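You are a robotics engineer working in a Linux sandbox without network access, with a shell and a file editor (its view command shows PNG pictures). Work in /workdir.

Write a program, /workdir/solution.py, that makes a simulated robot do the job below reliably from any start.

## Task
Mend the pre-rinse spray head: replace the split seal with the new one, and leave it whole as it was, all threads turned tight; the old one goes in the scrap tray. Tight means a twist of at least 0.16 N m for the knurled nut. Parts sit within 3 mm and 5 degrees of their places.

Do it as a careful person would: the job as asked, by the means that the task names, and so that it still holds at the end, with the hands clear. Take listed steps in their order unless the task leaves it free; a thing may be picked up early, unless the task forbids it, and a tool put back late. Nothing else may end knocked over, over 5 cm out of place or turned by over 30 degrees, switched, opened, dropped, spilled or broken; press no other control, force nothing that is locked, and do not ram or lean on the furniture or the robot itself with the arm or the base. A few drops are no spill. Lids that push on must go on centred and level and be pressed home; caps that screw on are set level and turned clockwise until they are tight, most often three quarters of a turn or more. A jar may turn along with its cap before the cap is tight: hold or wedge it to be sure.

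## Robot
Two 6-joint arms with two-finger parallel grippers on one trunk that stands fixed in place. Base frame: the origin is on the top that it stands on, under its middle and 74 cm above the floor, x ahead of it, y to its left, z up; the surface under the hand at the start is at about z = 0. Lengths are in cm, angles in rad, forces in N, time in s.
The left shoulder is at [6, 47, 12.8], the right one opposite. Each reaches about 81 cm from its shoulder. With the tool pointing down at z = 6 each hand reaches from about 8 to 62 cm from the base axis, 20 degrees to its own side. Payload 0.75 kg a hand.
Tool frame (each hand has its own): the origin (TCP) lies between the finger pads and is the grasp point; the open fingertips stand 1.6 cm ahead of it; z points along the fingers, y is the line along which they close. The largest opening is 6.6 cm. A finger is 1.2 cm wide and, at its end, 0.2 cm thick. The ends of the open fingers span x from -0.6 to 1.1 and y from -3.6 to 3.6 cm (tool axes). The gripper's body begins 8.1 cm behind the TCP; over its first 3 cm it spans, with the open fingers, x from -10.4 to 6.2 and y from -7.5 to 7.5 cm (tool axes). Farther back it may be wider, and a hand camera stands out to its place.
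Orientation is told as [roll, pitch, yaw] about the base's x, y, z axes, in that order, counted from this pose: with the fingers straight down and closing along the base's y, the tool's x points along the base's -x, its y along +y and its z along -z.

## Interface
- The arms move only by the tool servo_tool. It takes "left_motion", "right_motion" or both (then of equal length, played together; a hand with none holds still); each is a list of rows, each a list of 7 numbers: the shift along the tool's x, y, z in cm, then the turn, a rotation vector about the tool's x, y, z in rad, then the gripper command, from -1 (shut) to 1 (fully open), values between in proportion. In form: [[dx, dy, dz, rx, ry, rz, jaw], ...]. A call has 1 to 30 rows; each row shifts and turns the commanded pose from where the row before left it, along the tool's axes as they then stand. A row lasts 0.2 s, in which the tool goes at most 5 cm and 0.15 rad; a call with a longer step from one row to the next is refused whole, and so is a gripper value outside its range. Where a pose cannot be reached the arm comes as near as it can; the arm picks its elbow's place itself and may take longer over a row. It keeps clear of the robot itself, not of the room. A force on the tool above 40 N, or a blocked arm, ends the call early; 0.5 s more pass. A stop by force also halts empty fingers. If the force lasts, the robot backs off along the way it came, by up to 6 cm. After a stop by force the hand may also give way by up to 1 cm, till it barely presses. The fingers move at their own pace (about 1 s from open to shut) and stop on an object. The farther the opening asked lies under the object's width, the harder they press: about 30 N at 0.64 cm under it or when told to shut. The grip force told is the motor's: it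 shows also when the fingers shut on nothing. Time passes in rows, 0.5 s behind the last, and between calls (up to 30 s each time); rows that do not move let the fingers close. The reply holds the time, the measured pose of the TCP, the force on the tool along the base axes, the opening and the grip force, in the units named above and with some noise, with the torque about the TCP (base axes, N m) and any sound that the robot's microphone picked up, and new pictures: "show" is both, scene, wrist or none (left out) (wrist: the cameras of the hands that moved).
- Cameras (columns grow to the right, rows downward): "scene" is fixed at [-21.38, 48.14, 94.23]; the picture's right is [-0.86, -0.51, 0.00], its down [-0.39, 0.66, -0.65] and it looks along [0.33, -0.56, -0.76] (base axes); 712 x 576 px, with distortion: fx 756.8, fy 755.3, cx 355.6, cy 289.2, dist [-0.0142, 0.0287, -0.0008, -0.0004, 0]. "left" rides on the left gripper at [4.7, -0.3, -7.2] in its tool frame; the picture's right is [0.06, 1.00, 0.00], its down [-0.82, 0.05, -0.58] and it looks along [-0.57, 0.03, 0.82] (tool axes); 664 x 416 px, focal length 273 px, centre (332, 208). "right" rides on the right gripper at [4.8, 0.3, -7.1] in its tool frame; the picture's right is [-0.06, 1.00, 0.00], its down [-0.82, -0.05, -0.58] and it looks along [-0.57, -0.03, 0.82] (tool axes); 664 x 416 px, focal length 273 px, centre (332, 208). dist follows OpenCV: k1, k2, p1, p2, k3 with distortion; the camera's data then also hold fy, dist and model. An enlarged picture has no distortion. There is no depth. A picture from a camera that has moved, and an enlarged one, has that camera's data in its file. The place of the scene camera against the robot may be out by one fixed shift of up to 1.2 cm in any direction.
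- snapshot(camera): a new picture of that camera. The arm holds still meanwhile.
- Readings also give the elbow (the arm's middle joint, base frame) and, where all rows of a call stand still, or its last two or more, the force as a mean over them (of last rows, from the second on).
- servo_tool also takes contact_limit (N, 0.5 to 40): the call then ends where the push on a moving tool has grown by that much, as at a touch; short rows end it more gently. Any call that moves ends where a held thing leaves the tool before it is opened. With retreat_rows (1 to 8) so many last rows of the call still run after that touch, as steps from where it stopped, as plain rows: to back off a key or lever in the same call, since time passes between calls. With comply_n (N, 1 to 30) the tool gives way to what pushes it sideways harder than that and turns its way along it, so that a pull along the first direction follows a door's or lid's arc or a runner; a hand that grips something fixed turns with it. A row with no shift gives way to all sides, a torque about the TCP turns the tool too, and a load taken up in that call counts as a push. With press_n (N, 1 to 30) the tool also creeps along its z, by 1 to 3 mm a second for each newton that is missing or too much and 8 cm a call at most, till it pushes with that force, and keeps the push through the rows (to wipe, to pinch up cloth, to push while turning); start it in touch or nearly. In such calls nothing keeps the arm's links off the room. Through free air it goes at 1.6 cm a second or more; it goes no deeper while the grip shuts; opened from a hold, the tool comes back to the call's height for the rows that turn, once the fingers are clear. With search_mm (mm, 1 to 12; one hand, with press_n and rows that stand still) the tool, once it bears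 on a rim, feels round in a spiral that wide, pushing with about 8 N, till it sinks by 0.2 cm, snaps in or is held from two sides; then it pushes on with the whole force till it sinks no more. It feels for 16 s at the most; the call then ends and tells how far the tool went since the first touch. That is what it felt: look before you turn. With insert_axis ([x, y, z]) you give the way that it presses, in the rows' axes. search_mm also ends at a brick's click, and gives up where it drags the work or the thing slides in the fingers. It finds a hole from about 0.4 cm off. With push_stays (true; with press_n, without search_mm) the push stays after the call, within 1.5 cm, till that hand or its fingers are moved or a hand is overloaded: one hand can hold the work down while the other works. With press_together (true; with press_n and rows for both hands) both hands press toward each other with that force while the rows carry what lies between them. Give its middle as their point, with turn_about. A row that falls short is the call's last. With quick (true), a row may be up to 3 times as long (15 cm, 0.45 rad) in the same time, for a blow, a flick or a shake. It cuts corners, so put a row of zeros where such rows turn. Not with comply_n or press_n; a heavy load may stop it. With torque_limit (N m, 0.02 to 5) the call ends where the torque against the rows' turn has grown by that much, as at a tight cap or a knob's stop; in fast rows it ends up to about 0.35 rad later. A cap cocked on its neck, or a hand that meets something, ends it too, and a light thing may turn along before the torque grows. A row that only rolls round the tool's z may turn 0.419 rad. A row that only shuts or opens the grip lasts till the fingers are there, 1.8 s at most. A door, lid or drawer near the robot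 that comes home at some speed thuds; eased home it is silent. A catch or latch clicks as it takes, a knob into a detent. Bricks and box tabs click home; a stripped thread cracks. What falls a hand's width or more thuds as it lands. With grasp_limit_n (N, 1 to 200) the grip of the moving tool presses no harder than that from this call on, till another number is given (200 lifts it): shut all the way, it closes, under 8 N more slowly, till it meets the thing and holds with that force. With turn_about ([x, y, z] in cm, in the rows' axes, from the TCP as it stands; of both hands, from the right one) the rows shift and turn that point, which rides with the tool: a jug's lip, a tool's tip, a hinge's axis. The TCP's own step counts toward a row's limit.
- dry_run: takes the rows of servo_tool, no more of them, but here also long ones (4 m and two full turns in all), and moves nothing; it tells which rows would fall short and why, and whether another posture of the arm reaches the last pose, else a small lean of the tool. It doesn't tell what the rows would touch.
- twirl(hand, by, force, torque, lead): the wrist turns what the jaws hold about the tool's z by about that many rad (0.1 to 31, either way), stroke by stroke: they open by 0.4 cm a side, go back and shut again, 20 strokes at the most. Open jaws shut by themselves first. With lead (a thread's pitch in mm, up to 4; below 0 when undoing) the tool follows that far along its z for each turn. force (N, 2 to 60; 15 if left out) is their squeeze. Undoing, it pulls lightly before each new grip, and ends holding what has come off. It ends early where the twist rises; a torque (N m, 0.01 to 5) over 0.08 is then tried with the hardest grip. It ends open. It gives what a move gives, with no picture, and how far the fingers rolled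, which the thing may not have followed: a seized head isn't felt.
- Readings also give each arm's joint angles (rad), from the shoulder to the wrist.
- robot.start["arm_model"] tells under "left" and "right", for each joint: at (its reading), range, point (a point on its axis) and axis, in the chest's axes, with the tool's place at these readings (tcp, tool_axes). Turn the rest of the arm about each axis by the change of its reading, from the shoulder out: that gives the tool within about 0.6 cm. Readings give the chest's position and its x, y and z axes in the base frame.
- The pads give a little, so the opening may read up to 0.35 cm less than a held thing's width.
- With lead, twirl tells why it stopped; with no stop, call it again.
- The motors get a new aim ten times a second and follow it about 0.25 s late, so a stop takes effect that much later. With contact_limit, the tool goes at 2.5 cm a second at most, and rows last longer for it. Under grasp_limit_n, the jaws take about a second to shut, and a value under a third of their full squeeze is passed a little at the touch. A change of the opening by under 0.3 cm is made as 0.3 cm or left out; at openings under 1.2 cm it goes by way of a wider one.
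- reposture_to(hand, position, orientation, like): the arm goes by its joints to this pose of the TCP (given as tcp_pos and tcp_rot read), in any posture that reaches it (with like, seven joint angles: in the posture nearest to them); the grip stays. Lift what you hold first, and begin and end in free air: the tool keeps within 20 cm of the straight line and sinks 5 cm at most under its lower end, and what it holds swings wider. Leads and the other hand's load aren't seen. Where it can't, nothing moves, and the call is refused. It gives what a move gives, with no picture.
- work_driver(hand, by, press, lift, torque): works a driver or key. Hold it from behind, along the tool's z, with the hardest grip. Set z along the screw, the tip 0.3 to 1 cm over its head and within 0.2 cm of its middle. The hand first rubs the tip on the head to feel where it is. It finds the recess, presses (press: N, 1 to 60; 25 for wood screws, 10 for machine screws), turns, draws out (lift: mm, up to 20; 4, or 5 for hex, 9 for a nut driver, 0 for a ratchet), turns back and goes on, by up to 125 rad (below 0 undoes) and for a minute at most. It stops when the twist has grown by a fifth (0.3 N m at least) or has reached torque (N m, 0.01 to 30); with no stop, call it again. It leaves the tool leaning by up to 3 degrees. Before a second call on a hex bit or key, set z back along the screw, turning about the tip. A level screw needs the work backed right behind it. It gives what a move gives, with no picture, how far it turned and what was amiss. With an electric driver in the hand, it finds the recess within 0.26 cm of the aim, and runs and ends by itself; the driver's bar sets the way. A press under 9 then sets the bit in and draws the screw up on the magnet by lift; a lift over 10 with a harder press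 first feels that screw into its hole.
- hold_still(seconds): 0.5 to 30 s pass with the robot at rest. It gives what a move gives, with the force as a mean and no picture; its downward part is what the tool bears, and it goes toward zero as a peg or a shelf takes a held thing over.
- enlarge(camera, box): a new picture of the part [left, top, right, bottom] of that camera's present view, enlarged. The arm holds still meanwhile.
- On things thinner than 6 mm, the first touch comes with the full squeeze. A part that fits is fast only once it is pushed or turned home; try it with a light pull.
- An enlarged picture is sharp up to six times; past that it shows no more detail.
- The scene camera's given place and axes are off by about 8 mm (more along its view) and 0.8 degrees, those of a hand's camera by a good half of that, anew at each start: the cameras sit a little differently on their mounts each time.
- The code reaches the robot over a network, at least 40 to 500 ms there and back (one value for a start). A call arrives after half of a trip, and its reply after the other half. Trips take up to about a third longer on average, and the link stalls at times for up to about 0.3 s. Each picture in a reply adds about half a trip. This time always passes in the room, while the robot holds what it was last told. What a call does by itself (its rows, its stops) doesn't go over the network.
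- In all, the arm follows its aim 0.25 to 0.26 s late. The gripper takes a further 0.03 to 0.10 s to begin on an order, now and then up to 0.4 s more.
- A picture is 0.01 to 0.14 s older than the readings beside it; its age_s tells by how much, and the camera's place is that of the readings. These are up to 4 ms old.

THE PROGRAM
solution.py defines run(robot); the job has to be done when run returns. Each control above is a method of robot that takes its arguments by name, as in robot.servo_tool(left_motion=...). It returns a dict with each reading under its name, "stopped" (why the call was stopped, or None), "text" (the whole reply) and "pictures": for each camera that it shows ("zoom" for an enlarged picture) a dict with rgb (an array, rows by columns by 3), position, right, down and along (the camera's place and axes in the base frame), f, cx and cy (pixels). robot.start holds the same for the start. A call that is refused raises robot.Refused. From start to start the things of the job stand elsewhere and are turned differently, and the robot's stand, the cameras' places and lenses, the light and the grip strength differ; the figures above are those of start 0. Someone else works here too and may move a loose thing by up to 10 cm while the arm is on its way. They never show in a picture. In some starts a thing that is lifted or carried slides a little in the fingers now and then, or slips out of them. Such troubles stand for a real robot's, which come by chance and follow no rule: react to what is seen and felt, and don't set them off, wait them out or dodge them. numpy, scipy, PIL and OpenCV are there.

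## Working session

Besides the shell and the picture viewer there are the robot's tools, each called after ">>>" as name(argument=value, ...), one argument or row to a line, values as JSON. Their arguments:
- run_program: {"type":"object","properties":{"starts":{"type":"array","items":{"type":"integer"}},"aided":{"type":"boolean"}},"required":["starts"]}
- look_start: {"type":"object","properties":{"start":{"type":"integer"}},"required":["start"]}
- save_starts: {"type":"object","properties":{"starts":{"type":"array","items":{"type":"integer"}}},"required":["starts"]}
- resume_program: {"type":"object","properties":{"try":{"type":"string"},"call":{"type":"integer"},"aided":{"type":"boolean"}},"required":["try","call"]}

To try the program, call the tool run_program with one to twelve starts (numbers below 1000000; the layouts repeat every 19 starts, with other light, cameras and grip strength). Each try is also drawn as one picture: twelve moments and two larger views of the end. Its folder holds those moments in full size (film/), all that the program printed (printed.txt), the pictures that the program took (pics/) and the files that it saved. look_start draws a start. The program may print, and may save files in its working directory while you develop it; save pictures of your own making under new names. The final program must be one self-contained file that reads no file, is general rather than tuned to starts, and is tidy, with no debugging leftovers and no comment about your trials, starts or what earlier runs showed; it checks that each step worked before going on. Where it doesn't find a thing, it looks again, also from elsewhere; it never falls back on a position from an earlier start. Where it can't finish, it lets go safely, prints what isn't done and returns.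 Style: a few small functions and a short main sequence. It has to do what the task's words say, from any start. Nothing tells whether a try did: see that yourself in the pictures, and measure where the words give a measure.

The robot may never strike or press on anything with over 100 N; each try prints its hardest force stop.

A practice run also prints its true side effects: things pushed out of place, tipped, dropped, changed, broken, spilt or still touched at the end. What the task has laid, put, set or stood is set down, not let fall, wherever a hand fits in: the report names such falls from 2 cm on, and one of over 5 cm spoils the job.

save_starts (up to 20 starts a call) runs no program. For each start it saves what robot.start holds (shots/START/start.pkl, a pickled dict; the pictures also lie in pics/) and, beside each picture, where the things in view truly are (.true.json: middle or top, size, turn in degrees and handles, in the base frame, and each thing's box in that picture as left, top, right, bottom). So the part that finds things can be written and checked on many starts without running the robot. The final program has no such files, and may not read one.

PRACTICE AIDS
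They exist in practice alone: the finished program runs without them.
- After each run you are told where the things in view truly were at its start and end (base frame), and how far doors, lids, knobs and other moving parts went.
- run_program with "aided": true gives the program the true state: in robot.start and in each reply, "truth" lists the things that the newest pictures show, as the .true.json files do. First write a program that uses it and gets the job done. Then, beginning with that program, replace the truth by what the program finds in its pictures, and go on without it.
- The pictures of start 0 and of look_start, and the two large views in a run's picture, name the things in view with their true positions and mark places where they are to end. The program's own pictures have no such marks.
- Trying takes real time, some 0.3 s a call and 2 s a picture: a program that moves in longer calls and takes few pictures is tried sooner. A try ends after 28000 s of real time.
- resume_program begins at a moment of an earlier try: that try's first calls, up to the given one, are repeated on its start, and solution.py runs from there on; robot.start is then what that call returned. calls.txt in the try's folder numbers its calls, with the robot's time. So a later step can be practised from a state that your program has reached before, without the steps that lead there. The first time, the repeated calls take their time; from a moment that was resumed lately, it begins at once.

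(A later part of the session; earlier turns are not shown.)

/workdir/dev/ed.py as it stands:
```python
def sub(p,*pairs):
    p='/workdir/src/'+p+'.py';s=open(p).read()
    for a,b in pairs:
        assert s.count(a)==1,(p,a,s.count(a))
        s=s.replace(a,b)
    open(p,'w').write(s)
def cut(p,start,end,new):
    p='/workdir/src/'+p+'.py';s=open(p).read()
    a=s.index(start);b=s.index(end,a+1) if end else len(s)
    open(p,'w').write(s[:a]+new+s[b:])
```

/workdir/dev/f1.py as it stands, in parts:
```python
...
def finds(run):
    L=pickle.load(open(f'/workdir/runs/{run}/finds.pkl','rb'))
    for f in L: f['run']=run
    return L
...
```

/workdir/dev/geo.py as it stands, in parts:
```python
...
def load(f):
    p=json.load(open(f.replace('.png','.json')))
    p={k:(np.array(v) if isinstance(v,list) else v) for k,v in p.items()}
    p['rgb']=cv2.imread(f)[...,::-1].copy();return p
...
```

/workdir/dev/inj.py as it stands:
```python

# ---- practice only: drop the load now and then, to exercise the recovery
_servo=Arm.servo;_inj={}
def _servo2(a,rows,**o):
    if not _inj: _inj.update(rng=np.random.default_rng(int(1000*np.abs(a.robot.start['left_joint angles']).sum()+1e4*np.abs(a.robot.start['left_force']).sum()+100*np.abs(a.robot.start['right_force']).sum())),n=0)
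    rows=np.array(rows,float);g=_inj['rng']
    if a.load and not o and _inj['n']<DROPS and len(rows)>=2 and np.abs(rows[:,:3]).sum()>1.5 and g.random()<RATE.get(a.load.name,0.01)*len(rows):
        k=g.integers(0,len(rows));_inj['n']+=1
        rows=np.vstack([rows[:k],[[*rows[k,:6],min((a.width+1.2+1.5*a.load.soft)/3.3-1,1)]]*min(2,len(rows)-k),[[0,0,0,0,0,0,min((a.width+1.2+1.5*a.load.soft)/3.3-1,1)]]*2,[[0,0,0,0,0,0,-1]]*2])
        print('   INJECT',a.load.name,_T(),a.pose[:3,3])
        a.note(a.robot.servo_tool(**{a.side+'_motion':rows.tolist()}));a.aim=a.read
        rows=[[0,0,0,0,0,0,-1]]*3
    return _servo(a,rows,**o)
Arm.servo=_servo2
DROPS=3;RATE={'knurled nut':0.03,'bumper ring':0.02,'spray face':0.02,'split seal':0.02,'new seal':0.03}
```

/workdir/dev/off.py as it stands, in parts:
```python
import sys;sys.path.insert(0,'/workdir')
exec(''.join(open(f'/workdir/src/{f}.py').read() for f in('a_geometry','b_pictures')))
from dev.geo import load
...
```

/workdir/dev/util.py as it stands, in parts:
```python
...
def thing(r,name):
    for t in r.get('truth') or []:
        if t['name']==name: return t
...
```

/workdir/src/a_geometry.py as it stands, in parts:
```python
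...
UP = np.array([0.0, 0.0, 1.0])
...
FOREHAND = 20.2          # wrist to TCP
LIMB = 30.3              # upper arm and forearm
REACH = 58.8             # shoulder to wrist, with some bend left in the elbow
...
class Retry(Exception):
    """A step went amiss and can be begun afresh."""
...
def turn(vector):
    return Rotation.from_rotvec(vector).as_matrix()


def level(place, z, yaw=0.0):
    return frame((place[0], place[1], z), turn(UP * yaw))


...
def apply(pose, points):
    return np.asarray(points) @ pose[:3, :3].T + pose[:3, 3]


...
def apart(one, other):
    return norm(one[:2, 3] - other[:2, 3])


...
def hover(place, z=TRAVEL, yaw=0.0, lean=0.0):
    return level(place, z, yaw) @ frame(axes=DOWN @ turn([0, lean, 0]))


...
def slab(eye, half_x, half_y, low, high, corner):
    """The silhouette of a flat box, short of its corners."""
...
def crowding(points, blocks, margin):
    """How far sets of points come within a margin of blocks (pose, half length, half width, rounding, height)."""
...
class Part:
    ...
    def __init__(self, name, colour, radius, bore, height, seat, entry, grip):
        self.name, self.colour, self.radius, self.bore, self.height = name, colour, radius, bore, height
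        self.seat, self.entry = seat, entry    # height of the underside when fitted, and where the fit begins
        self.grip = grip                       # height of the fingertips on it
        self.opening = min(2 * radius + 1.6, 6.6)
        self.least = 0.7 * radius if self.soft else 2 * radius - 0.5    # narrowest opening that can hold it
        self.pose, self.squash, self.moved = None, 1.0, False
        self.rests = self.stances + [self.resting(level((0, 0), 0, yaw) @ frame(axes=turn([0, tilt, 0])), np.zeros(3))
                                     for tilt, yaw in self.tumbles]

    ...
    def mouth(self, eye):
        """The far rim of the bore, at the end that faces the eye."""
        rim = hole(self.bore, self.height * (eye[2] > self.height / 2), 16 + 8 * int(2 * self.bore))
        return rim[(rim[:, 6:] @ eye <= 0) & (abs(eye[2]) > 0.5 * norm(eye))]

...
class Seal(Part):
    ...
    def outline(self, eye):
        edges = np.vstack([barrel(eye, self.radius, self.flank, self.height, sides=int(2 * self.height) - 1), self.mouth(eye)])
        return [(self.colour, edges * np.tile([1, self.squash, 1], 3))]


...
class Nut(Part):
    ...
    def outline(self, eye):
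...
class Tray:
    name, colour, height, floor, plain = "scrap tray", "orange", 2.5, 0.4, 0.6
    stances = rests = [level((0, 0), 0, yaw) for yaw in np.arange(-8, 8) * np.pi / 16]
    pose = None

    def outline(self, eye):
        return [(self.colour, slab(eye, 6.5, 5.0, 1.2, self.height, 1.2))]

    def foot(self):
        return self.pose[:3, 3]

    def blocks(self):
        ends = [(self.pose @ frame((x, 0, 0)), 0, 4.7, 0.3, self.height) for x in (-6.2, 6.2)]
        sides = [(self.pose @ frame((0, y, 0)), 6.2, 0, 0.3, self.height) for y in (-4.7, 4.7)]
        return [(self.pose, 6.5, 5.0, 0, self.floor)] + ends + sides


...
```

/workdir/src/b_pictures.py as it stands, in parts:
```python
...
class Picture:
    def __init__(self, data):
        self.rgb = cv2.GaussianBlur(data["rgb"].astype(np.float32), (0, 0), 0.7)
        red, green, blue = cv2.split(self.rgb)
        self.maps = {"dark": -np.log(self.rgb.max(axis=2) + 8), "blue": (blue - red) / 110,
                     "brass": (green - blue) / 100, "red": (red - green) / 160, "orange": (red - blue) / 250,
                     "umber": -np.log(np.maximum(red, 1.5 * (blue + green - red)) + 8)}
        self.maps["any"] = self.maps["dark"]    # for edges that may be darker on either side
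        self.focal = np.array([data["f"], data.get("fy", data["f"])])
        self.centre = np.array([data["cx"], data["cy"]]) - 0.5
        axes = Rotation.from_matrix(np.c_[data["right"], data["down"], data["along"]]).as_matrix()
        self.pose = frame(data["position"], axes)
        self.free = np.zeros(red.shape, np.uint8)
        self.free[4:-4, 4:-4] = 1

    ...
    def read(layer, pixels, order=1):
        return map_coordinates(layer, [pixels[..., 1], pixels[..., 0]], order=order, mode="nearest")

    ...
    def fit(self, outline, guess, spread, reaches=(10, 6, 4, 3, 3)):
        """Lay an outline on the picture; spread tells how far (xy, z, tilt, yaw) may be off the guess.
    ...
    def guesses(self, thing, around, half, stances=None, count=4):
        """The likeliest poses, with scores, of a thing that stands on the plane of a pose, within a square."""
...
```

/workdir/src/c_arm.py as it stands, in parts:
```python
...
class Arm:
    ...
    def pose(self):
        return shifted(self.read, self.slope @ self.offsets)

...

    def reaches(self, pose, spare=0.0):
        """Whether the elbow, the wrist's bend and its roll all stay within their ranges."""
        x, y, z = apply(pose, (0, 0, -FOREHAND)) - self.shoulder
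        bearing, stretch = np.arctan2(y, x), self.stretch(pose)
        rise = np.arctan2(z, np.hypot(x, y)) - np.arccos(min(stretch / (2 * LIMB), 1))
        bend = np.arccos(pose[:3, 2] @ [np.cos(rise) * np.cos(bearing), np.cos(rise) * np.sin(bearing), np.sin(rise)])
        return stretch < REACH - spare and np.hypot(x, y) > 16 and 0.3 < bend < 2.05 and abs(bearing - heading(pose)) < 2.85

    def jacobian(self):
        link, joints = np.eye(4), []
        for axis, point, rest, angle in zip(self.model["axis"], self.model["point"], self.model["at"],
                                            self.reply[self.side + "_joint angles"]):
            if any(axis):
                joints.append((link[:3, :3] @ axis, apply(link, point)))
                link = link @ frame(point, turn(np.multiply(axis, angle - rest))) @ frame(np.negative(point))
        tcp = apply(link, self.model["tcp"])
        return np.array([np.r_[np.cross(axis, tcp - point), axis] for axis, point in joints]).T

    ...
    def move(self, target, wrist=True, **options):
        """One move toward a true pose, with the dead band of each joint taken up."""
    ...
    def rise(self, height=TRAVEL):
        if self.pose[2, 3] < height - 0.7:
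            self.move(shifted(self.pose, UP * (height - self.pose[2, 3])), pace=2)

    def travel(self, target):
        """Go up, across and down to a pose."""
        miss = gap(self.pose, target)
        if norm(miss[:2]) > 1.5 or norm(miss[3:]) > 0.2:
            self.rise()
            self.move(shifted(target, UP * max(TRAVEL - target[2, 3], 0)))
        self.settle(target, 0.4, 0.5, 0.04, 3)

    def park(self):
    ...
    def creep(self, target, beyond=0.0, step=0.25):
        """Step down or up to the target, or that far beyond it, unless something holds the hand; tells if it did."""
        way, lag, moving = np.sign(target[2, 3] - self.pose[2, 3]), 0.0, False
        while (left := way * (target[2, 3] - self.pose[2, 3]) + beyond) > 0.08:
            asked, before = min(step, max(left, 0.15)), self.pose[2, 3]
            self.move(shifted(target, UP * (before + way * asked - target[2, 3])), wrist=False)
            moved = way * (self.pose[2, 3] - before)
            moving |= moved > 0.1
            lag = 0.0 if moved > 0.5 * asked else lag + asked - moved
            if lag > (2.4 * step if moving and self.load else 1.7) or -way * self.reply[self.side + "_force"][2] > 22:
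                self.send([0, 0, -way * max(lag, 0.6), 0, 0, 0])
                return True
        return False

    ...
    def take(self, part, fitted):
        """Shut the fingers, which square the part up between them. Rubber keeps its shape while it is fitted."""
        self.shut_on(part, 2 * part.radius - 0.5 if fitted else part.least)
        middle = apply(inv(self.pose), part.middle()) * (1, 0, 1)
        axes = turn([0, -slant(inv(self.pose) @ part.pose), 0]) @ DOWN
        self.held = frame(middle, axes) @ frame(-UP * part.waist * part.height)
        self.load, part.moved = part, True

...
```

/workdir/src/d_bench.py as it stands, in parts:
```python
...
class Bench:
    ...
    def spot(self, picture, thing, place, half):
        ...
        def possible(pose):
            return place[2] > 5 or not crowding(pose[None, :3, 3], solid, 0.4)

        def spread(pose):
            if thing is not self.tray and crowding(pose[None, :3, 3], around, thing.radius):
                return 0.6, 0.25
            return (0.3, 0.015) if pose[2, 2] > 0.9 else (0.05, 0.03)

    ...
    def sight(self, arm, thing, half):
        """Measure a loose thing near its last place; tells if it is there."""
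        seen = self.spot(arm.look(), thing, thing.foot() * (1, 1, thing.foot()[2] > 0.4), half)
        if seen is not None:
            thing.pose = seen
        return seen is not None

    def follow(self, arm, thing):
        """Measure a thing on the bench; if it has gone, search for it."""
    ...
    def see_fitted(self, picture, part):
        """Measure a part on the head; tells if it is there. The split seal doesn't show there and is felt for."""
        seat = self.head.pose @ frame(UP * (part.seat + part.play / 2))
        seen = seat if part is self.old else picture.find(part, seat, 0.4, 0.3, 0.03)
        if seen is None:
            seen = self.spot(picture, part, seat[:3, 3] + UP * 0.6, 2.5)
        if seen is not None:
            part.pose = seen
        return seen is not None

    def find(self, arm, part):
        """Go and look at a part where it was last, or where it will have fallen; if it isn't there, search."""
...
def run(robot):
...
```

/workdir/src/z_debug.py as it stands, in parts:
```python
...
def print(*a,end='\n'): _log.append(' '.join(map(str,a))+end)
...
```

View /workdir/dev/t.png

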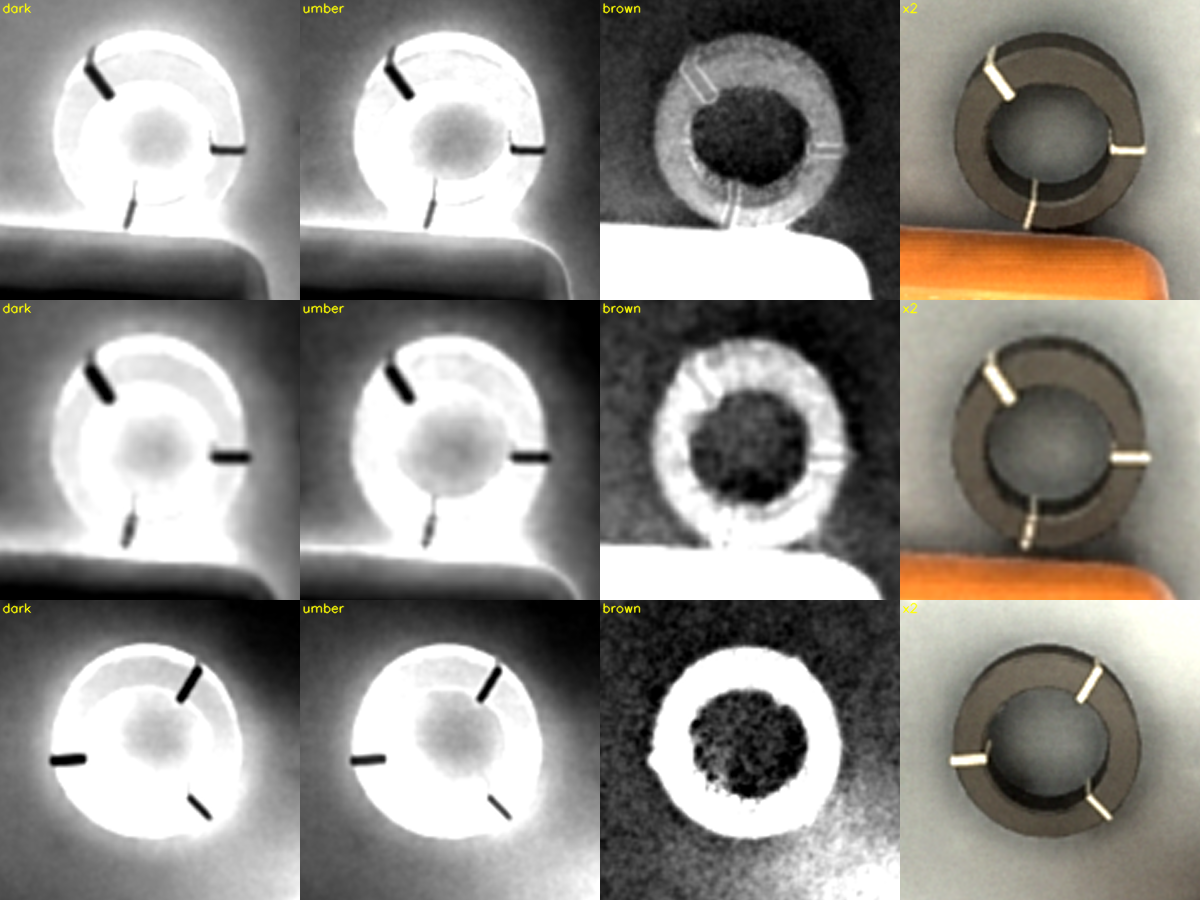

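```bash
cd /workdir && cat > dev/f8.py <<'EOF'
from dev.f1 import *
import sys,glob
from multiprocessing import Pool
def maps(p,k):
    r,g,b=cv2.split(p.rgb)
    br=2*np.log(r+8)-np.log(g+8)-np.log(b+8);br=br-np.median(br)
    p.maps['umber']=[-np.log(np.maximum(r,1.5*(b+g-r))+8),-np.abs(br-0.45),-np.abs(br-0.45)+0.25*p.maps['dark'],-np.abs(br-0.45)+0.5*p.maps['dark']][k]
def job(run):
    out=[]
    for f in finds(run):
        if f['name']=='split seal' and f['truth'] and len(f['args'])==3 and f['args'][1]<20:
            p=pic(f);t=old;t.squash=f['squash'];around,half,rests=f['args'];sp=(f['spread'] or [(0.3,0.015)])[0];row=[]
            for k in range(4):
                maps(p,k);G=p.guesses(t,around,half)
                R=[(s,)+p.fit(t.outline,g,(0.5,*sp,0.2),(5,4,3,2,2)) for s,g in G[:3]]+[(0,np.eye(4),0)]*2
                R.sort(key=lambda e:-e[0]*e[2]**4);o=[e for e in R if apart(e[1],R[0][1])>1]+[(0,0,0)]
                row.append((R[0][0],R[0][2],o[0][2]))
            z=f['truth'][0]['centre'][2]
            out.append((run[-2:],f['n'],half,z,row))
    return out
if __name__=='__main__':
    runs=[os.path.basename(d) for a in sys.argv[1:] for d in sorted(glob.glob(f'/workdir/runs/{a}*'))]
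    A=[e for o in Pool(2).map(job,runs) for e in o]
    for name,sel in (('held',lambda e:e[2]<1),('tray',lambda e:e[2]>1 and e[3]==0.9),('bench',lambda e:e[2]>1 and e[3]==0.5)):
        M=np.array([e[4] for e in A if sel(e)]);print(name,len(M))
        for k in range(4): print('  ',k,'score',np.percentile(M[:,k,0],[0,10,50]),'match',np.percentile(M[:,k,1],[0,5,10,50]),'false',np.percentile(M[:,k,2],[50,90,100]))
    for e in A:
        if e[2]>1 and e[3] not in(0.5,0.9) or min(r[1] for r in e[4][1:])<0.7: print(*e[:4],' | '.join('%.2f m%.2f f%.2f'%r for r in e[4]))
EOF
python3 -m dev.f8 039 040
```

```text
held 44
   0 score [0.65 0.67 0.7 ] match [0.79 0.8  0.93 0.99] false [0.  0.  0.3]
   1 score [0.41 0.48 0.61] match [0.74 0.77 0.78 0.87] false [0.  0.2 0.3]
   2 score [0.56 0.59 0.67] match [0.67 0.78 0.83 0.91] false [0.   0.   0.21]
   3 score [0.6  0.64 0.7 ] match [0.77 0.78 0.83 0.94] false [0.   0.   0.16]
tray 20
   0 score [0.28 0.68 0.72] match [0.94 0.95 0.95 0.97] false [0.23 0.54 0.75]
   1 score [0.26 0.71 0.77] match [0.91 0.92 0.93 0.95] false [0.3  0.36 0.69]
   2 score [0.28 0.77 0.81] match [0.91 0.92 0.93 0.96] false [0.3  0.35 0.69]
   3 score [0.3  0.8  0.84] match [0.92 0.93 0.94 0.98] false [0.3  0.34 0.74]
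bench 65
   0 score [0.08 0.26 0.59] match [0.   0.47 0.58 0.91] false [0.3  0.56 0.78]
   1 score [0.04 0.44 0.55] match [0.   0.78 0.86 0.97] false [0.19 0.51 0.73]
   2 score [0.05 0.38 0.6 ] match [0.   0.78 0.8  0.94] false [0.25 0.58 0.69]
   3 score [0.06 0.31 0.58] match [0.   0.68 0.72 0.92] false [0.22 0.59 0.75]
32 347 13 0.5 0.27 m0.96 f0.41 | 0.35 m0.59 f0.38 | 0.36 m0.59 f0.36 | 0.36 m0.56 f0.34
32 307 2 0.5 0.08 m0.00 f0.00 | 0.04 m0.00 f0.00 | 0.05 m0.00 f0.00 | 0.06 m0.00 f0.00
32 310 13 0.5 0.34 m0.62 f0.44 | 0.28 m0.39 f0.31 | 0.34 m0.39 f0.39 | 0.29 m0.66 f0.34
32 379 2 0.5 0.24 m0.56 f0.27 | 0.46 m0.91 f0.22 | 0.40 m0.80 f0.12 | 0.31 m0.67 f0.12
32 403 2 0.5 0.26 m0.31 f0.30 | 0.47 m0.91 f0.12 | 0.37 m0.78 f0.12 | 0.28 m0.69 f0.20
35 307 0.8 8.4 0.74 m0.79 f0.00 | 0.66 m0.74 f0.00 | 0.72 m0.67 f0.00 | 0.74 m0.77 f0.00
36 281 13 1.4 0.47 m0.59 f0.59 | 0.43 m0.62 f0.34 | 0.43 m0.62 f0.59 | 0.42 m0.64 f0.59
36 294 13 1.4 0.30 m0.67 f0.52 | 0.47 m0.86 f0.72 | 0.28 m0.45 f0.41 | 0.32 m0.61 f0.48
36 320 13 1.4 0.32 m0.77 f0.58 | 0.50 m0.88 f0.41 | 0.31 m0.52 f0.41 | 0.38 m0.55 f0.45
36 334 2 1.4 0.41 m0.44 f0.42 | 0.37 m0.78 f0.11 | 0.31 m0.41 f0.19 | 0.36 m0.45 f0.36
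36 338 13 1.4 0.30 m0.67 f0.55 | 0.46 m0.91 f0.64 | 0.35 m0.49 f0.47 | 0.36 m0.50 f0.47
36 377 13 1.4 0.33 m0.62 f0.36 | 0.45 m0.95 f0.13 | 0.27 m0.23 f0.14 | 0.28 m0.45 f0.16
36 381 2 1.4 0.36 m0.45 f0.38 | 0.30 m0.66 f0.14 | 0.22 m0.34 f0.27 | 0.29 m0.38 f0.36
36 385 13 1.4 0.30 m0.75 f0.55 | 0.43 m0.91 f0.50 | 0.44 m0.48 f0.52 | 0.36 m0.55 f0.50
36 429 13 1.4 0.26 m0.75 f0.58 | 0.45 m0.91 f0.14 | 0.28 m0.30 f0.09 | 0.31 m0.45 f0.16
```

```bash
cd /workdir && grep -h "sight bumper ring True" runs/0{39,40}_*/log.txt runs/0{39,40}_*/*/log.txt 2>/dev/null | grep -v "tilt 0$" | head -5; python3 - <<'EOF'
import sys;sys.path.insert(0,'/workdir/dev')
from ed import *
sub('b_pictures',
('''                     "umber": -np.log(np.maximum(red, 1.5 * (blue + green - red)) + 8)}''','''                     "umber": -np.abs(warmth - np.median(warmth) - 0.45)}'''),
('''        self.maps = {"dark"''','''        warmth = np.log((red + 8) ** 2 / (green + 8) / (blue + 8))
        self.maps = {"dark"'''))
cut('c_arm','    def reaches(','    def jacobian(','''    def reaches(self, pose, spare=0.0):
        """Whether the elbow and the three joints of the wrist all stay well within their ranges."""
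        x, y, z = apply(pose, (0, 0, -FOREHAND)) - self.shoulder
        stretch = norm([x, y, z])
        if stretch > REACH - spare or np.hypot(x, y) < 16:
            return False
        pitch = np.pi / 2 - np.arctan2(z, np.hypot(x, y)) + np.arccos(stretch / (2 * LIMB))
        wrist = turn([0, -pitch, 0]) @ turn(-UP * np.arctan2(y, x)) @ pose[:3, :3]
        return 0.3 < np.arccos(wrist[2, 2]) < 2.05 and wrist[0, 2] > 0 and abs(np.arctan2(wrist[2, 1], -wrist[2, 0])) < 2.8

''')
sub('c_arm',
('''        if norm(miss[:2]) > 1.5 or norm(miss[3:]) > 0.2:
            self.rise()
''','''        if norm(miss[:2]) > 1.5 or norm(miss[3:]) > 0.2:
            self.rise()
            if norm(miss[3:]) > 2:    # the shorter way round may lead past the wrist's stop
                self.move(hover(self.pose[:3, 3], self.pose[2, 3]))
'''),
("self.load, part.moved = part, True","self.load, part.moved, part.misses = part, True, []"))
sub('a_geometry',
("self.pose, self.squash, self.moved = None, 1.0, False","self.pose, self.squash, self.moved, self.misses = None, 1.0, False, []"),
("    pose = None\n\n    def outline(self, eye):\n        return [(self.colour, slab(","    pose, misses = None, []\n\n    def outline(self, eye):\n        return [(self.colour, slab("),
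("The far rim of the bore","The near rim of the bore"))
sub('d_bench',
('''            return place[2] > 5 or not crowding(pose[None, :3, 3], solid, 0.4)
''','''            refuted = sum(apart(pose, miss) < 2 for miss in thing.misses) > 2
            return not refuted and (place[2] > 5 or not crowding(pose[None, :3, 3], solid, 0.4))
'''),
("if thing is not self.tray and crowding(pose[None, :3, 3], around, thing.radius):","if thing is not self.tray and crowding(level(pose[:3, 3], 0)[None, :3, 3], around, thing.radius):"),
('''        if seen is not None:
            thing.pose = seen
        return seen is not None

    def follow''','''        if seen is None:
            thing.misses = thing.misses + [thing.pose]
        else:
            thing.pose = seen
        return seen is not None

    def follow'''),
("seat[:3, 3] + UP * 0.6, 2.5)","self.head.pose[:3, 3] + UP * 9.2, 2.5)"),
)
EOF
cat > dev/k1.py <<'EOF'
import sys;sys.path.insert(0,'/workdir')
exec(''.join(open(f'/workdir/src/{f}.py').read() for f in('a_geometry','b_pictures','c_arm')))
import pickle,glob
for fn in glob.glob('/workdir/runs/040_start35/states.pkl'):
    st,ov,start=pickle.load(open(fn,'rb'))
    for n in sorted(st)[-26:]:
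        a=pickle.loads(st[n])['arms'][0];pose=a['read']
        x,y,z=apply(pose,(0,0,-FOREHAND))-a['shoulder'];s=norm([x,y,z])
        pitch=np.pi/2-np.arctan2(z,np.hypot(x,y))+np.arccos(s/(2*LIMB))
        w=turn([0,-pitch,0])@turn(-UP*np.arctan2(y,x))@pose[:3,:3]
        if abs(a['reply']['left_joint angles'][4])>0.1: print(n,np.round([np.arctan2(w[1,2],w[0,2]),np.arccos(w[2,2]),np.arctan2(w[2,1],-w[2,0])],2),a['reply']['left_joint angles'][4:])
EOF
python3 dev/k1.py
```

```text
537 [ 0.54  1.8  -2.34] [-0.541, 1.782, 2.346]
540 [ 0.36  1.36 -1.23] [-0.361, 1.34, 1.239]
549 [ 0.2   1.91 -2.89] [-0.202, 1.895, 2.892]
552 [0.21 1.73 0.16] [-0.211, 1.721, -0.161]
557 [0.23 2.21 0.24] [-0.23, 2.192, -0.234]
603 [0.38 1.45 3.06] [-0.384, 1.433, -3.053]
604 [0.4  1.31 3.06] [-0.405, 1.293, -3.051]
611 [0.4  1.41 3.06] [-0.403, 1.393, -3.051]
669 [0.38 1.67 3.05] [-0.384, 1.653, -3.049]
693 [0.44 1.95 1.51] [-0.443, 1.927, -1.503]
713 [ 0.16  1.15 -0.44] [-0.159, 1.133, 0.442]
```

```bash
cd /workdir && python3 - <<'EOF'
import sys;sys.path.insert(0,'/workdir/dev')
from ed import *
sub('c_arm',('''        way, lag, moving = np.sign(target[2, 3] - self.pose[2, 3]), 0.0, False
''','''        if apart(self.pose, target) > 1:
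            raise Retry("the hand can't get to its place")
        way, lag, moving = np.sign(target[2, 3] - self.pose[2, 3]), 0.0, False
'''))
EOF
dev/mk dev/inj.py
```

```text
1248 solution.py
```

>>> run_program(
  starts=[32,33,35,36,40,41],
  aided=true,
)

```text
start 32: the program ran to its end; ended at 1178 s after 900 calls; force stops 0; side effects: none; picture: runs/041_start32/film.png
truly, at the start (base frame, cm): new seal middle [13.5, -11.2, 0.5], turned -158.0 degrees; spray face middle [32.5, -8.0, 8.4], turned -90.0 degrees; bumper ring middle [32.5, -8.0, 7.7], turned -90.0 degrees; knurled nut middle [32.5, -8.0, 9.9], turned -90.0 degrees; spray scrap top [22.9, 5.4, 0.4], turned -120.0 degrees; scrap tray middle [22.9, 5.4, 1.3], turned -120.0 degrees; leaflet middle [59.5, -14.4, 13.3], turned -107.0 degrees
truly, at the end (base frame, cm): spray face middle [32.5, -8.0, 8.4], turned -86.0 degrees; bumper ring middle [32.5, -8.0, 7.7], turned -88.0 degrees; knurled nut middle [32.5, -8.0, 9.9], turned 105.0 degrees; split seal middle [22.9, 4.8, 0.9], turned 169.0 degrees; spray scrap top [23.0, 4.3, 0.4], turned -120.0 degrees
Again, since the split seal is no longer under the hand.
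Again, since the split seal slipped out of the fingers.
Again, since the split seal wasn't where it was last seen.
Again, since the fingers shut to 0.0 cm, not on the split seal.
Again, since the spray face slipped out of the fingers.
The spray head is mended.

start 33: the program ran to its end; ended at 955 s after 673 calls; force stops 0; side effects: spray old seal was dropped, not set down; picture: runs/041_start33/film.png
truly, at the start (base frame, cm): new seal middle [12.6, -9.2, 0.5], turned 152.0 degrees; spray face middle [22.5, 2.0, 8.4], turned -90.0 degrees; bumper ring middle [22.5, 2.0, 7.7], turned -90.0 degrees; knurled nut middle [22.5, 2.0, 9.9], turned -90.0 degrees; spray scrap top [19.7, 31.0, 0.4], turned -116.0 degrees; scrap tray middle [19.7, 31.0, 1.3], turned -116.0 degrees; leaflet middle [56.7, 3.6, 13.3], turned -87.0 degrees; tap spares box middle [61.5, -44.0, 5.0], turned -95.0 degrees
truly, at the end (base frame, cm): spray face middle [22.6, 2.0, 8.4], turned -89.0 degrees; bumper ring middle [22.5, 2.0, 7.7], turned -100.0 degrees; knurled nut middle [22.5, 2.0, 9.9], turned 38.0 degrees; split seal middle [22.1, 29.1, 1.7], turned 21.0 degrees; spray scrap top [19.7, 31.0, 0.4], turned -116.0 degrees; scrap tray middle [19.7, 31.0, 1.3], turned -116.0 degrees; tap spares box middle [61.5, -44.0, 5.0], turned -95.0 degrees
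Again, since the split seal slipped out of the fingers.
Again, since the new seal slipped out of the fingers.
Again, since the spray face slipped out of the fingers.
The spray head is mended.

start 35: the program ran to its end; ended at 1063 s after 937 calls; force stops 1, the hardest at 40 N; side effects: none; picture: runs/041_start35/film.png
truly, at the start (base frame, cm): new seal middle [33.6, 8.1, 0.5], turned 70.0 degrees; spray face middle [22.5, 2.0, 8.4], turned -90.0 degrees; bumper ring middle [22.5, 2.0, 7.7], turned -90.0 degrees; knurled nut middle [22.5, 2.0, 9.9], turned -90.0 degrees; spray scrap top [10.4, 15.5, 0.4], turned -88.0 degrees; scrap tray middle [10.4, 15.5, 1.3], turned -88.0 degrees; leaflet middle [59.7, 12.5, 13.3], turned -97.0 degrees; tap spares box middle [61.5, -44.0, 5.0], turned -95.0 degrees
truly, at the end (base frame, cm): spray face middle [22.5, 2.0, 8.4], turned -94.0 degrees; bumper ring middle [22.5, 2.0, 7.7], turned -92.0 degrees; knurled nut middle [22.5, 2.0, 9.9], turned 165.0 degrees; split seal middle [10.5, 15.4, 0.9], turned -92.0 degrees; spray scrap top [10.4, 15.5, 0.4], turned -88.0 degrees; tap spares box middle [61.5, -44.0, 5.0], turned -95.0 degrees
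Again, since the split seal slipped out of the fingers.
Again, since the knurled nut slipped out of the fingers.
Again, since stopped in row 4 (left hand): the force on the tool passed its limi
The spray head is mended.

start 36: the program ran to its end; ended at 1123 s after 764 calls; force stops 0; side effects: none; picture: runs/041_start36/film.png
truly, at the start (base frame, cm): new seal middle [7.6, -13.5, 0.5], turned 163.0 degrees; spray face middle [12.5, 7.0, 8.4], turned -90.0 degrees; bumper ring middle [12.5, 7.0, 7.7], turned -90.0 degrees; knurled nut middle [12.5, 7.0, 9.9], turned -90.0 degrees; spray scrap top [11.9, 25.7, 0.4], turned -106.0 degrees; leaflet middle [44.4, 13.4, 13.3], turned -104.0 degrees; scrap tray middle [11.9, 25.7, 1.3], turned -106.0 degrees; tap spares box middle [51.5, -39.0, 5.0], turned -95.0 degrees
truly, at the end (base frame, cm): spray face middle [12.6, 7.0, 8.4], turned -91.0 degrees; bumper ring middle [12.5, 7.0, 7.7], turned -90.0 degrees; knurled nut middle [12.5, 7.0, 9.9], turned 44.0 degrees; split seal middle [11.8, 25.8, 0.9], turned -17.0 degrees; spray scrap top [11.9, 25.7, 0.4], turned -106.0 degrees; tap spares box middle [51.5, -39.0, 5.0], turned -95.0 degrees; scrap tray middle [11.9, 25.7, 1.3], turned -106.0 degrees; leaflet middle [44.4, 13.4, 13.3], turned -104.0 degrees
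Again, since the split seal slipped out of the fingers.
Again, since the split seal wasn't where it was last seen.
Again, since the spray face slipped out of the fingers.
The spray head is mended.

start 40: the program ran to its end; ended at 924 s after 652 calls; force stops 0; side effects: none; picture: runs/041_start40/film.png
truly, at the start (base frame, cm): new seal middle [14.7, -24.7, 0.5], turned 139.0 degrees; spray face middle [12.5, -8.0, 8.4], turned -90.0 degrees; bumper ring middle [12.5, -8.0, 7.7], turned -90.0 degrees; knurled nut middle [12.5, -8.0, 9.9], turned -90.0 degrees; spray scrap top [16.7, 8.6, 0.4], turned -112.0 degrees
truly, at the end (base frame, cm): spray face middle [12.6, -8.0, 8.4], turned -119.0 degrees; bumper ring middle [12.5, -8.0, 7.7], turned -92.0 degrees; knurled nut middle [12.5, -8.0, 9.9], turned 82.0 degrees; split seal middle [16.7, 8.6, 0.9], turned -92.0 degrees; spray scrap top [16.7, 8.5, 0.4], turned -112.0 degrees; tap spares box middle [51.5, -54.0, 5.0], turned -95.0 degrees
Again, since the knurled nut slipped out of the fingers.
Again, since the spray face slipped out of the fingers.
Again, since the split seal is stuck on the stud.
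Again, since the new seal slipped out of the fingers.
The spray head is mended.

start 41: the program ran to its end; ended at 656 s after 484 calls; force stops 0; side effects: spray old seal was dropped, not set down; picture: runs/041_start41/film.png
truly, at the start (base frame, cm): new seal middle [25.4, -6.5, 0.5], turned 41.0 degrees; spray face middle [17.5, -3.0, 8.4], turned -90.0 degrees; bumper ring middle [17.5, -3.0, 7.7], turned -90.0 degrees; knurled nut middle [17.5, -3.0, 9.9], turned -90.0 degrees; spray scrap top [13.7, 11.7, 0.4], turned -74.0 degrees; leaflet middle [46.2, -8.4, 13.3], turned -75.0 degrees; scrap tray middle [13.7, 11.7, 1.3], turned -74.0 degrees
truly, at the end (base frame, cm): new seal middle [25.4, -6.5, 0.5], turned 41.0 degrees; spray face middle [22.9, -25.3, 0.5], turned -90.0 degrees; bumper ring middle [15.0, -18.2, 1.7], turned -90.0 degrees; knurled nut middle [21.1, -16.5, 1.1], turned 76.0 degrees; split seal middle [19.0, 5.1, 2.2], turned 41.0 degrees; spray scrap top [13.7, 11.7, 0.4], turned -74.0 degrees; tap spares box middle [56.5, -49.0, 5.0], turned -95.0 degrees
Again, since the knurled nut slipped out of the fingers.
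Again, since the fingers shut to 4.1 cm, not on the split seal.
Again, since the split seal slipped out of the fingers.
Again, since the split seal wasn't where it was last seen.
Stopped, since the split seal is nowhere to be seen. Not done: scrap the split s
```

```bash
cd /workdir && dev/pr 35 190 | grep -v "   reg " | grep -B12 -A9 "STOP" | cut -c1-190; dev/pr 40 170 | grep -B5 -A1 -m1 "stuck"; dev/pr 32 170 | grep -v "   reg " | grep -B9 -A3 "shut to 0.0"; dev/pr 41 170 | grep -v "   reg " | grep -A7 "INJECT split"; dev/pr 33 170 | grep -v "   reg " | grep -A7 "INJECT split"
```

```text
   creep False [ 0.02 -0.21 -0.01] F [-6.1, 9.4, 0.3]
   shut 2.37 33.5
   INJECT knurled nut [528 573s] [21.59 18.17  4.08]
Again, since the knurled nut slipped out of the fingers.
  find left knurled nut [530 577s]
   sight knurled nut True 0.86 [21.49 24.09 -0.06] tilt 178.8 -0.0 z 16.1  true [23.7, 22.7, 1.1] tilt 180
  pick left knurled nut [532 580s]
   grasp [-1.06  0.68]
   sight knurled nut True 0.93 [21.76 24.09 -0.11] tilt 176.6 0.0 z 7.2  true [23.7, 22.7, 1.1] tilt 180
   sight knurled nut True 0.86 [21.71 24.08 -0.08] tilt 177.0 0.0 z 4.1  true [23.7, 22.7, 1.1] tilt 180
   creep False [ 0.01  0.03 -0.04] F [-6.8, 11.1, 5.8]
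   shut 2.34 32.6
   STOP
     [554 602s] left 1 rows [-0.22 -0.05  0.27 -0.    0.01  0.  ] jaw 0.25 -> [24.75, 21.5, 1.3] F [-2.9, 6.8, 3.2] w 4.16 
     [555 603s] left 1 rows [-0.19 -0.05  0.21 -0.    0.01  0.  ] jaw 0.25 -> [24.73, 21.53, 0.97] F [-6.8, 11.1, 5.8] w 4.16 
     [556 604s] left 2 rows [0. 0. 0. 0. 0. 0.] jaw -1.00 -> [24.84, 21.56, 0.96] F [-5.6, 12.0, 4.8] w 2.34 
     [557 605s] left 3 rows [ 0.05  0.22 -2.49  0.    0.    0.  ] jaw -1.00 -> [25.6, 20.18, 2.69] F [-7.2, 10.9, 1.6] w 2.34 
     [558 607s] left 7 rows [ 9.22  1.02 -9.99 -0.   -0.03 -0.  ] jaw -1.00 -> [25.4, 20.35, 10.09] F [0.0, -0.5, 0.6] w 0.0 stopped in row 5 (left hand): the held thing left the tool; the c
Again, since the knurled nut slipped out of the fingers.
  find left knurled nut [559 609s]
   sight knurled nut True 0.89 [21.15 21.31 -0.11] tilt 176.9 1.0 z 16.0  true [23.2, 19.9, 1.1] tilt 180
  pick left knurled nut [564 616s]
--
   sight knurled nut True 0.71 [22.95 19.77 -0.17] tilt 93.4 -40.0 z 4.7  true [24.8, 18.6, 1.3] tilt 90
   creep False [ 0.19 -0.35 -0.02] F [-8.7, 12.5, 3.3]
   shut 2.34 32.8
  lay_down left knurled nut [693 756s]
   place [22.9 19.9  0. ] -0.7
   held knurled nut 0.71 [1.83 0.   2.19] [-43.01   0.  ] w 2.34 bel [23.71 20.11 10.36]  true [25.8, 18.8, 10.5] tilt 44
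   creep False [ 0.04 -0.13 -0.1 ] F [-0.9, 3.2, 1.5]
  find left knurled nut [726 795s]
   grasp [-0.67  0.17]
   sight knurled nut True 0.95 [22.8  20.04 -0.38] tilt 0.1 0.0 z 9.6  true [25.0, 18.8, 1.1] tilt 0
  pick left knurled nut [733 805s]
   sight knurled nut True 1.0 [22.04 21.45 -0.33] tilt 0.2 0.0 z 7.1  true [24.1, 20.0, 1.1] tilt 0
   STOP
     [749 822s] left 1 rows [0. 0. 0. 0. 0. 0.] jaw 0.25 -> [25.73, 18.1, 6.93] F [6.0, -8.0, -3.5] w 4.13 
     [750 825s] left 5 rows [ 1.45  6.03 -7.07  0.01 -0.   -0.  ] jaw 0.25 -> [23.45, 23.78, 14.14] F [5.8, -9.5, -0.3] w 4.13 
     [751 826s] left 2 rows [ 0.01 -2.7  -3.9  -0.07  0.01  0.03] jaw 0.25 -> [22.68, 21.74, 18.34] F [-4.0, 8.7, -4.3] w 4.13 
     [752 827s] left 5 rows [ -4.45 -11.62   8.14   0.01   0.03   0.  ] jaw 0.25 -> [27.75, 10.51, 10.11] F [-4.8, 10.3, -1.8] w 4.13 
     [753 829s] left 4 rows [-0.74  3.3  10.09  0.06 -0.01 -0.  ] jaw 0.25 -> [29.17, 12.98, 1.55] F [-3.1, 3.5, -1.6] w 4.13 stopped in row 4 (left hand): the force on the tool passed its l
Again, since stopped in row 4 (left hand): the force on the tool passed its limit at 40 N (the readings are from after the stop); the commanded pose is now the measured one.
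  find left knurled nut [753 829s]
   sight knurled nut True 1.0 [22.11 21.43 -0.63] tilt 0.1 0.0 z 16.3  true [24.1, 20.0, 1.1] tilt 0
  pick left knurled nut [757 834s]
  pick left split seal [257 381s]
   reg 0.93 err [ 0.43  1.93  0.05 -1.42 -0.86 -0.01] z 10.1
   creep False [ 0.01  0.15 -0.05] F [-0.7, 2.7, 3.5]
   shut 3.48 33.4
   creep True [ 0.   -0.04 -3.96] F [3.4, -25.7, 4.3]
Again, since the split seal is stuck on the stud.
  find left split seal [273 399s]
Again, since the split seal wasn't where it was last seen.
  find left split seal [356 485s]
   grasp [0.26 0.51]
   sight split seal True 0.8 [ 4.69  2.03 -0.4 ] tilt 4.1 0.0 z 15.5  true [6.4, 0.1, 0.5] tilt 0
  pick left split seal [359 490s]
   grasp [0.52 0.51]
   sight split seal True 0.84 [ 4.86  2.05 -0.38] tilt 3.3 0.0 z 6.1  true [6.4, 0.1, 0.5] tilt 0
   sight split seal True 0.86 [ 4.9   2.04 -0.44] tilt 8.0 -0.0 z 5.9  true [6.4, 0.1, 0.5] tilt 0
   creep True [-0.45  0.26  4.34] F [-0.5, 3.3, -8.0]
Again, since the fingers shut to 0.0 cm, not on the split seal.
  find left split seal [400 533s]
   grasp [0.52 0.51]
   sight split seal True 0.8 [ 4.67  1.96 -0.56] tilt 4.4 0.0 z 15.7  true [6.4, 0.1, 0.5] tilt 0
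   INJECT split seal [359 449s] [19.01 -2.38 16.02]
   SOUND [360 452s] ['thud']
Again, since the split seal slipped out of the fingers.
  find left split seal [361 454s]
   sight split seal False 0.39 [15.17  9.89  0.  ] tilt 0.0 -0.0 z 15.8  true [19.0, 5.1, 2.2] tilt 107
Again, since the split seal wasn't where it was last seen.
  find right split seal [377 478s]
   grasp [-1.06  0.51]
   INJECT split seal [259 364s] [21.81  2.23 15.84]
   SOUND [260 368s] ['thud']
Again, since the split seal slipped out of the fingers.
  find left split seal [261 369s]
   grasp [-0.26  0.  ]
   sight split seal True 0.95 [21.81 29.23  0.4 ] tilt 12.3 -0.0 z 15.7  true [22.1, 29.1, 1.7] tilt 151
   sight scrap tray True 1.0 [19.32 31.22 -0.05] tilt 0.1 64.0 z 15.7  true [19.7, 31.0, 1.3] tilt 0
  find right new seal [269 382s]
```

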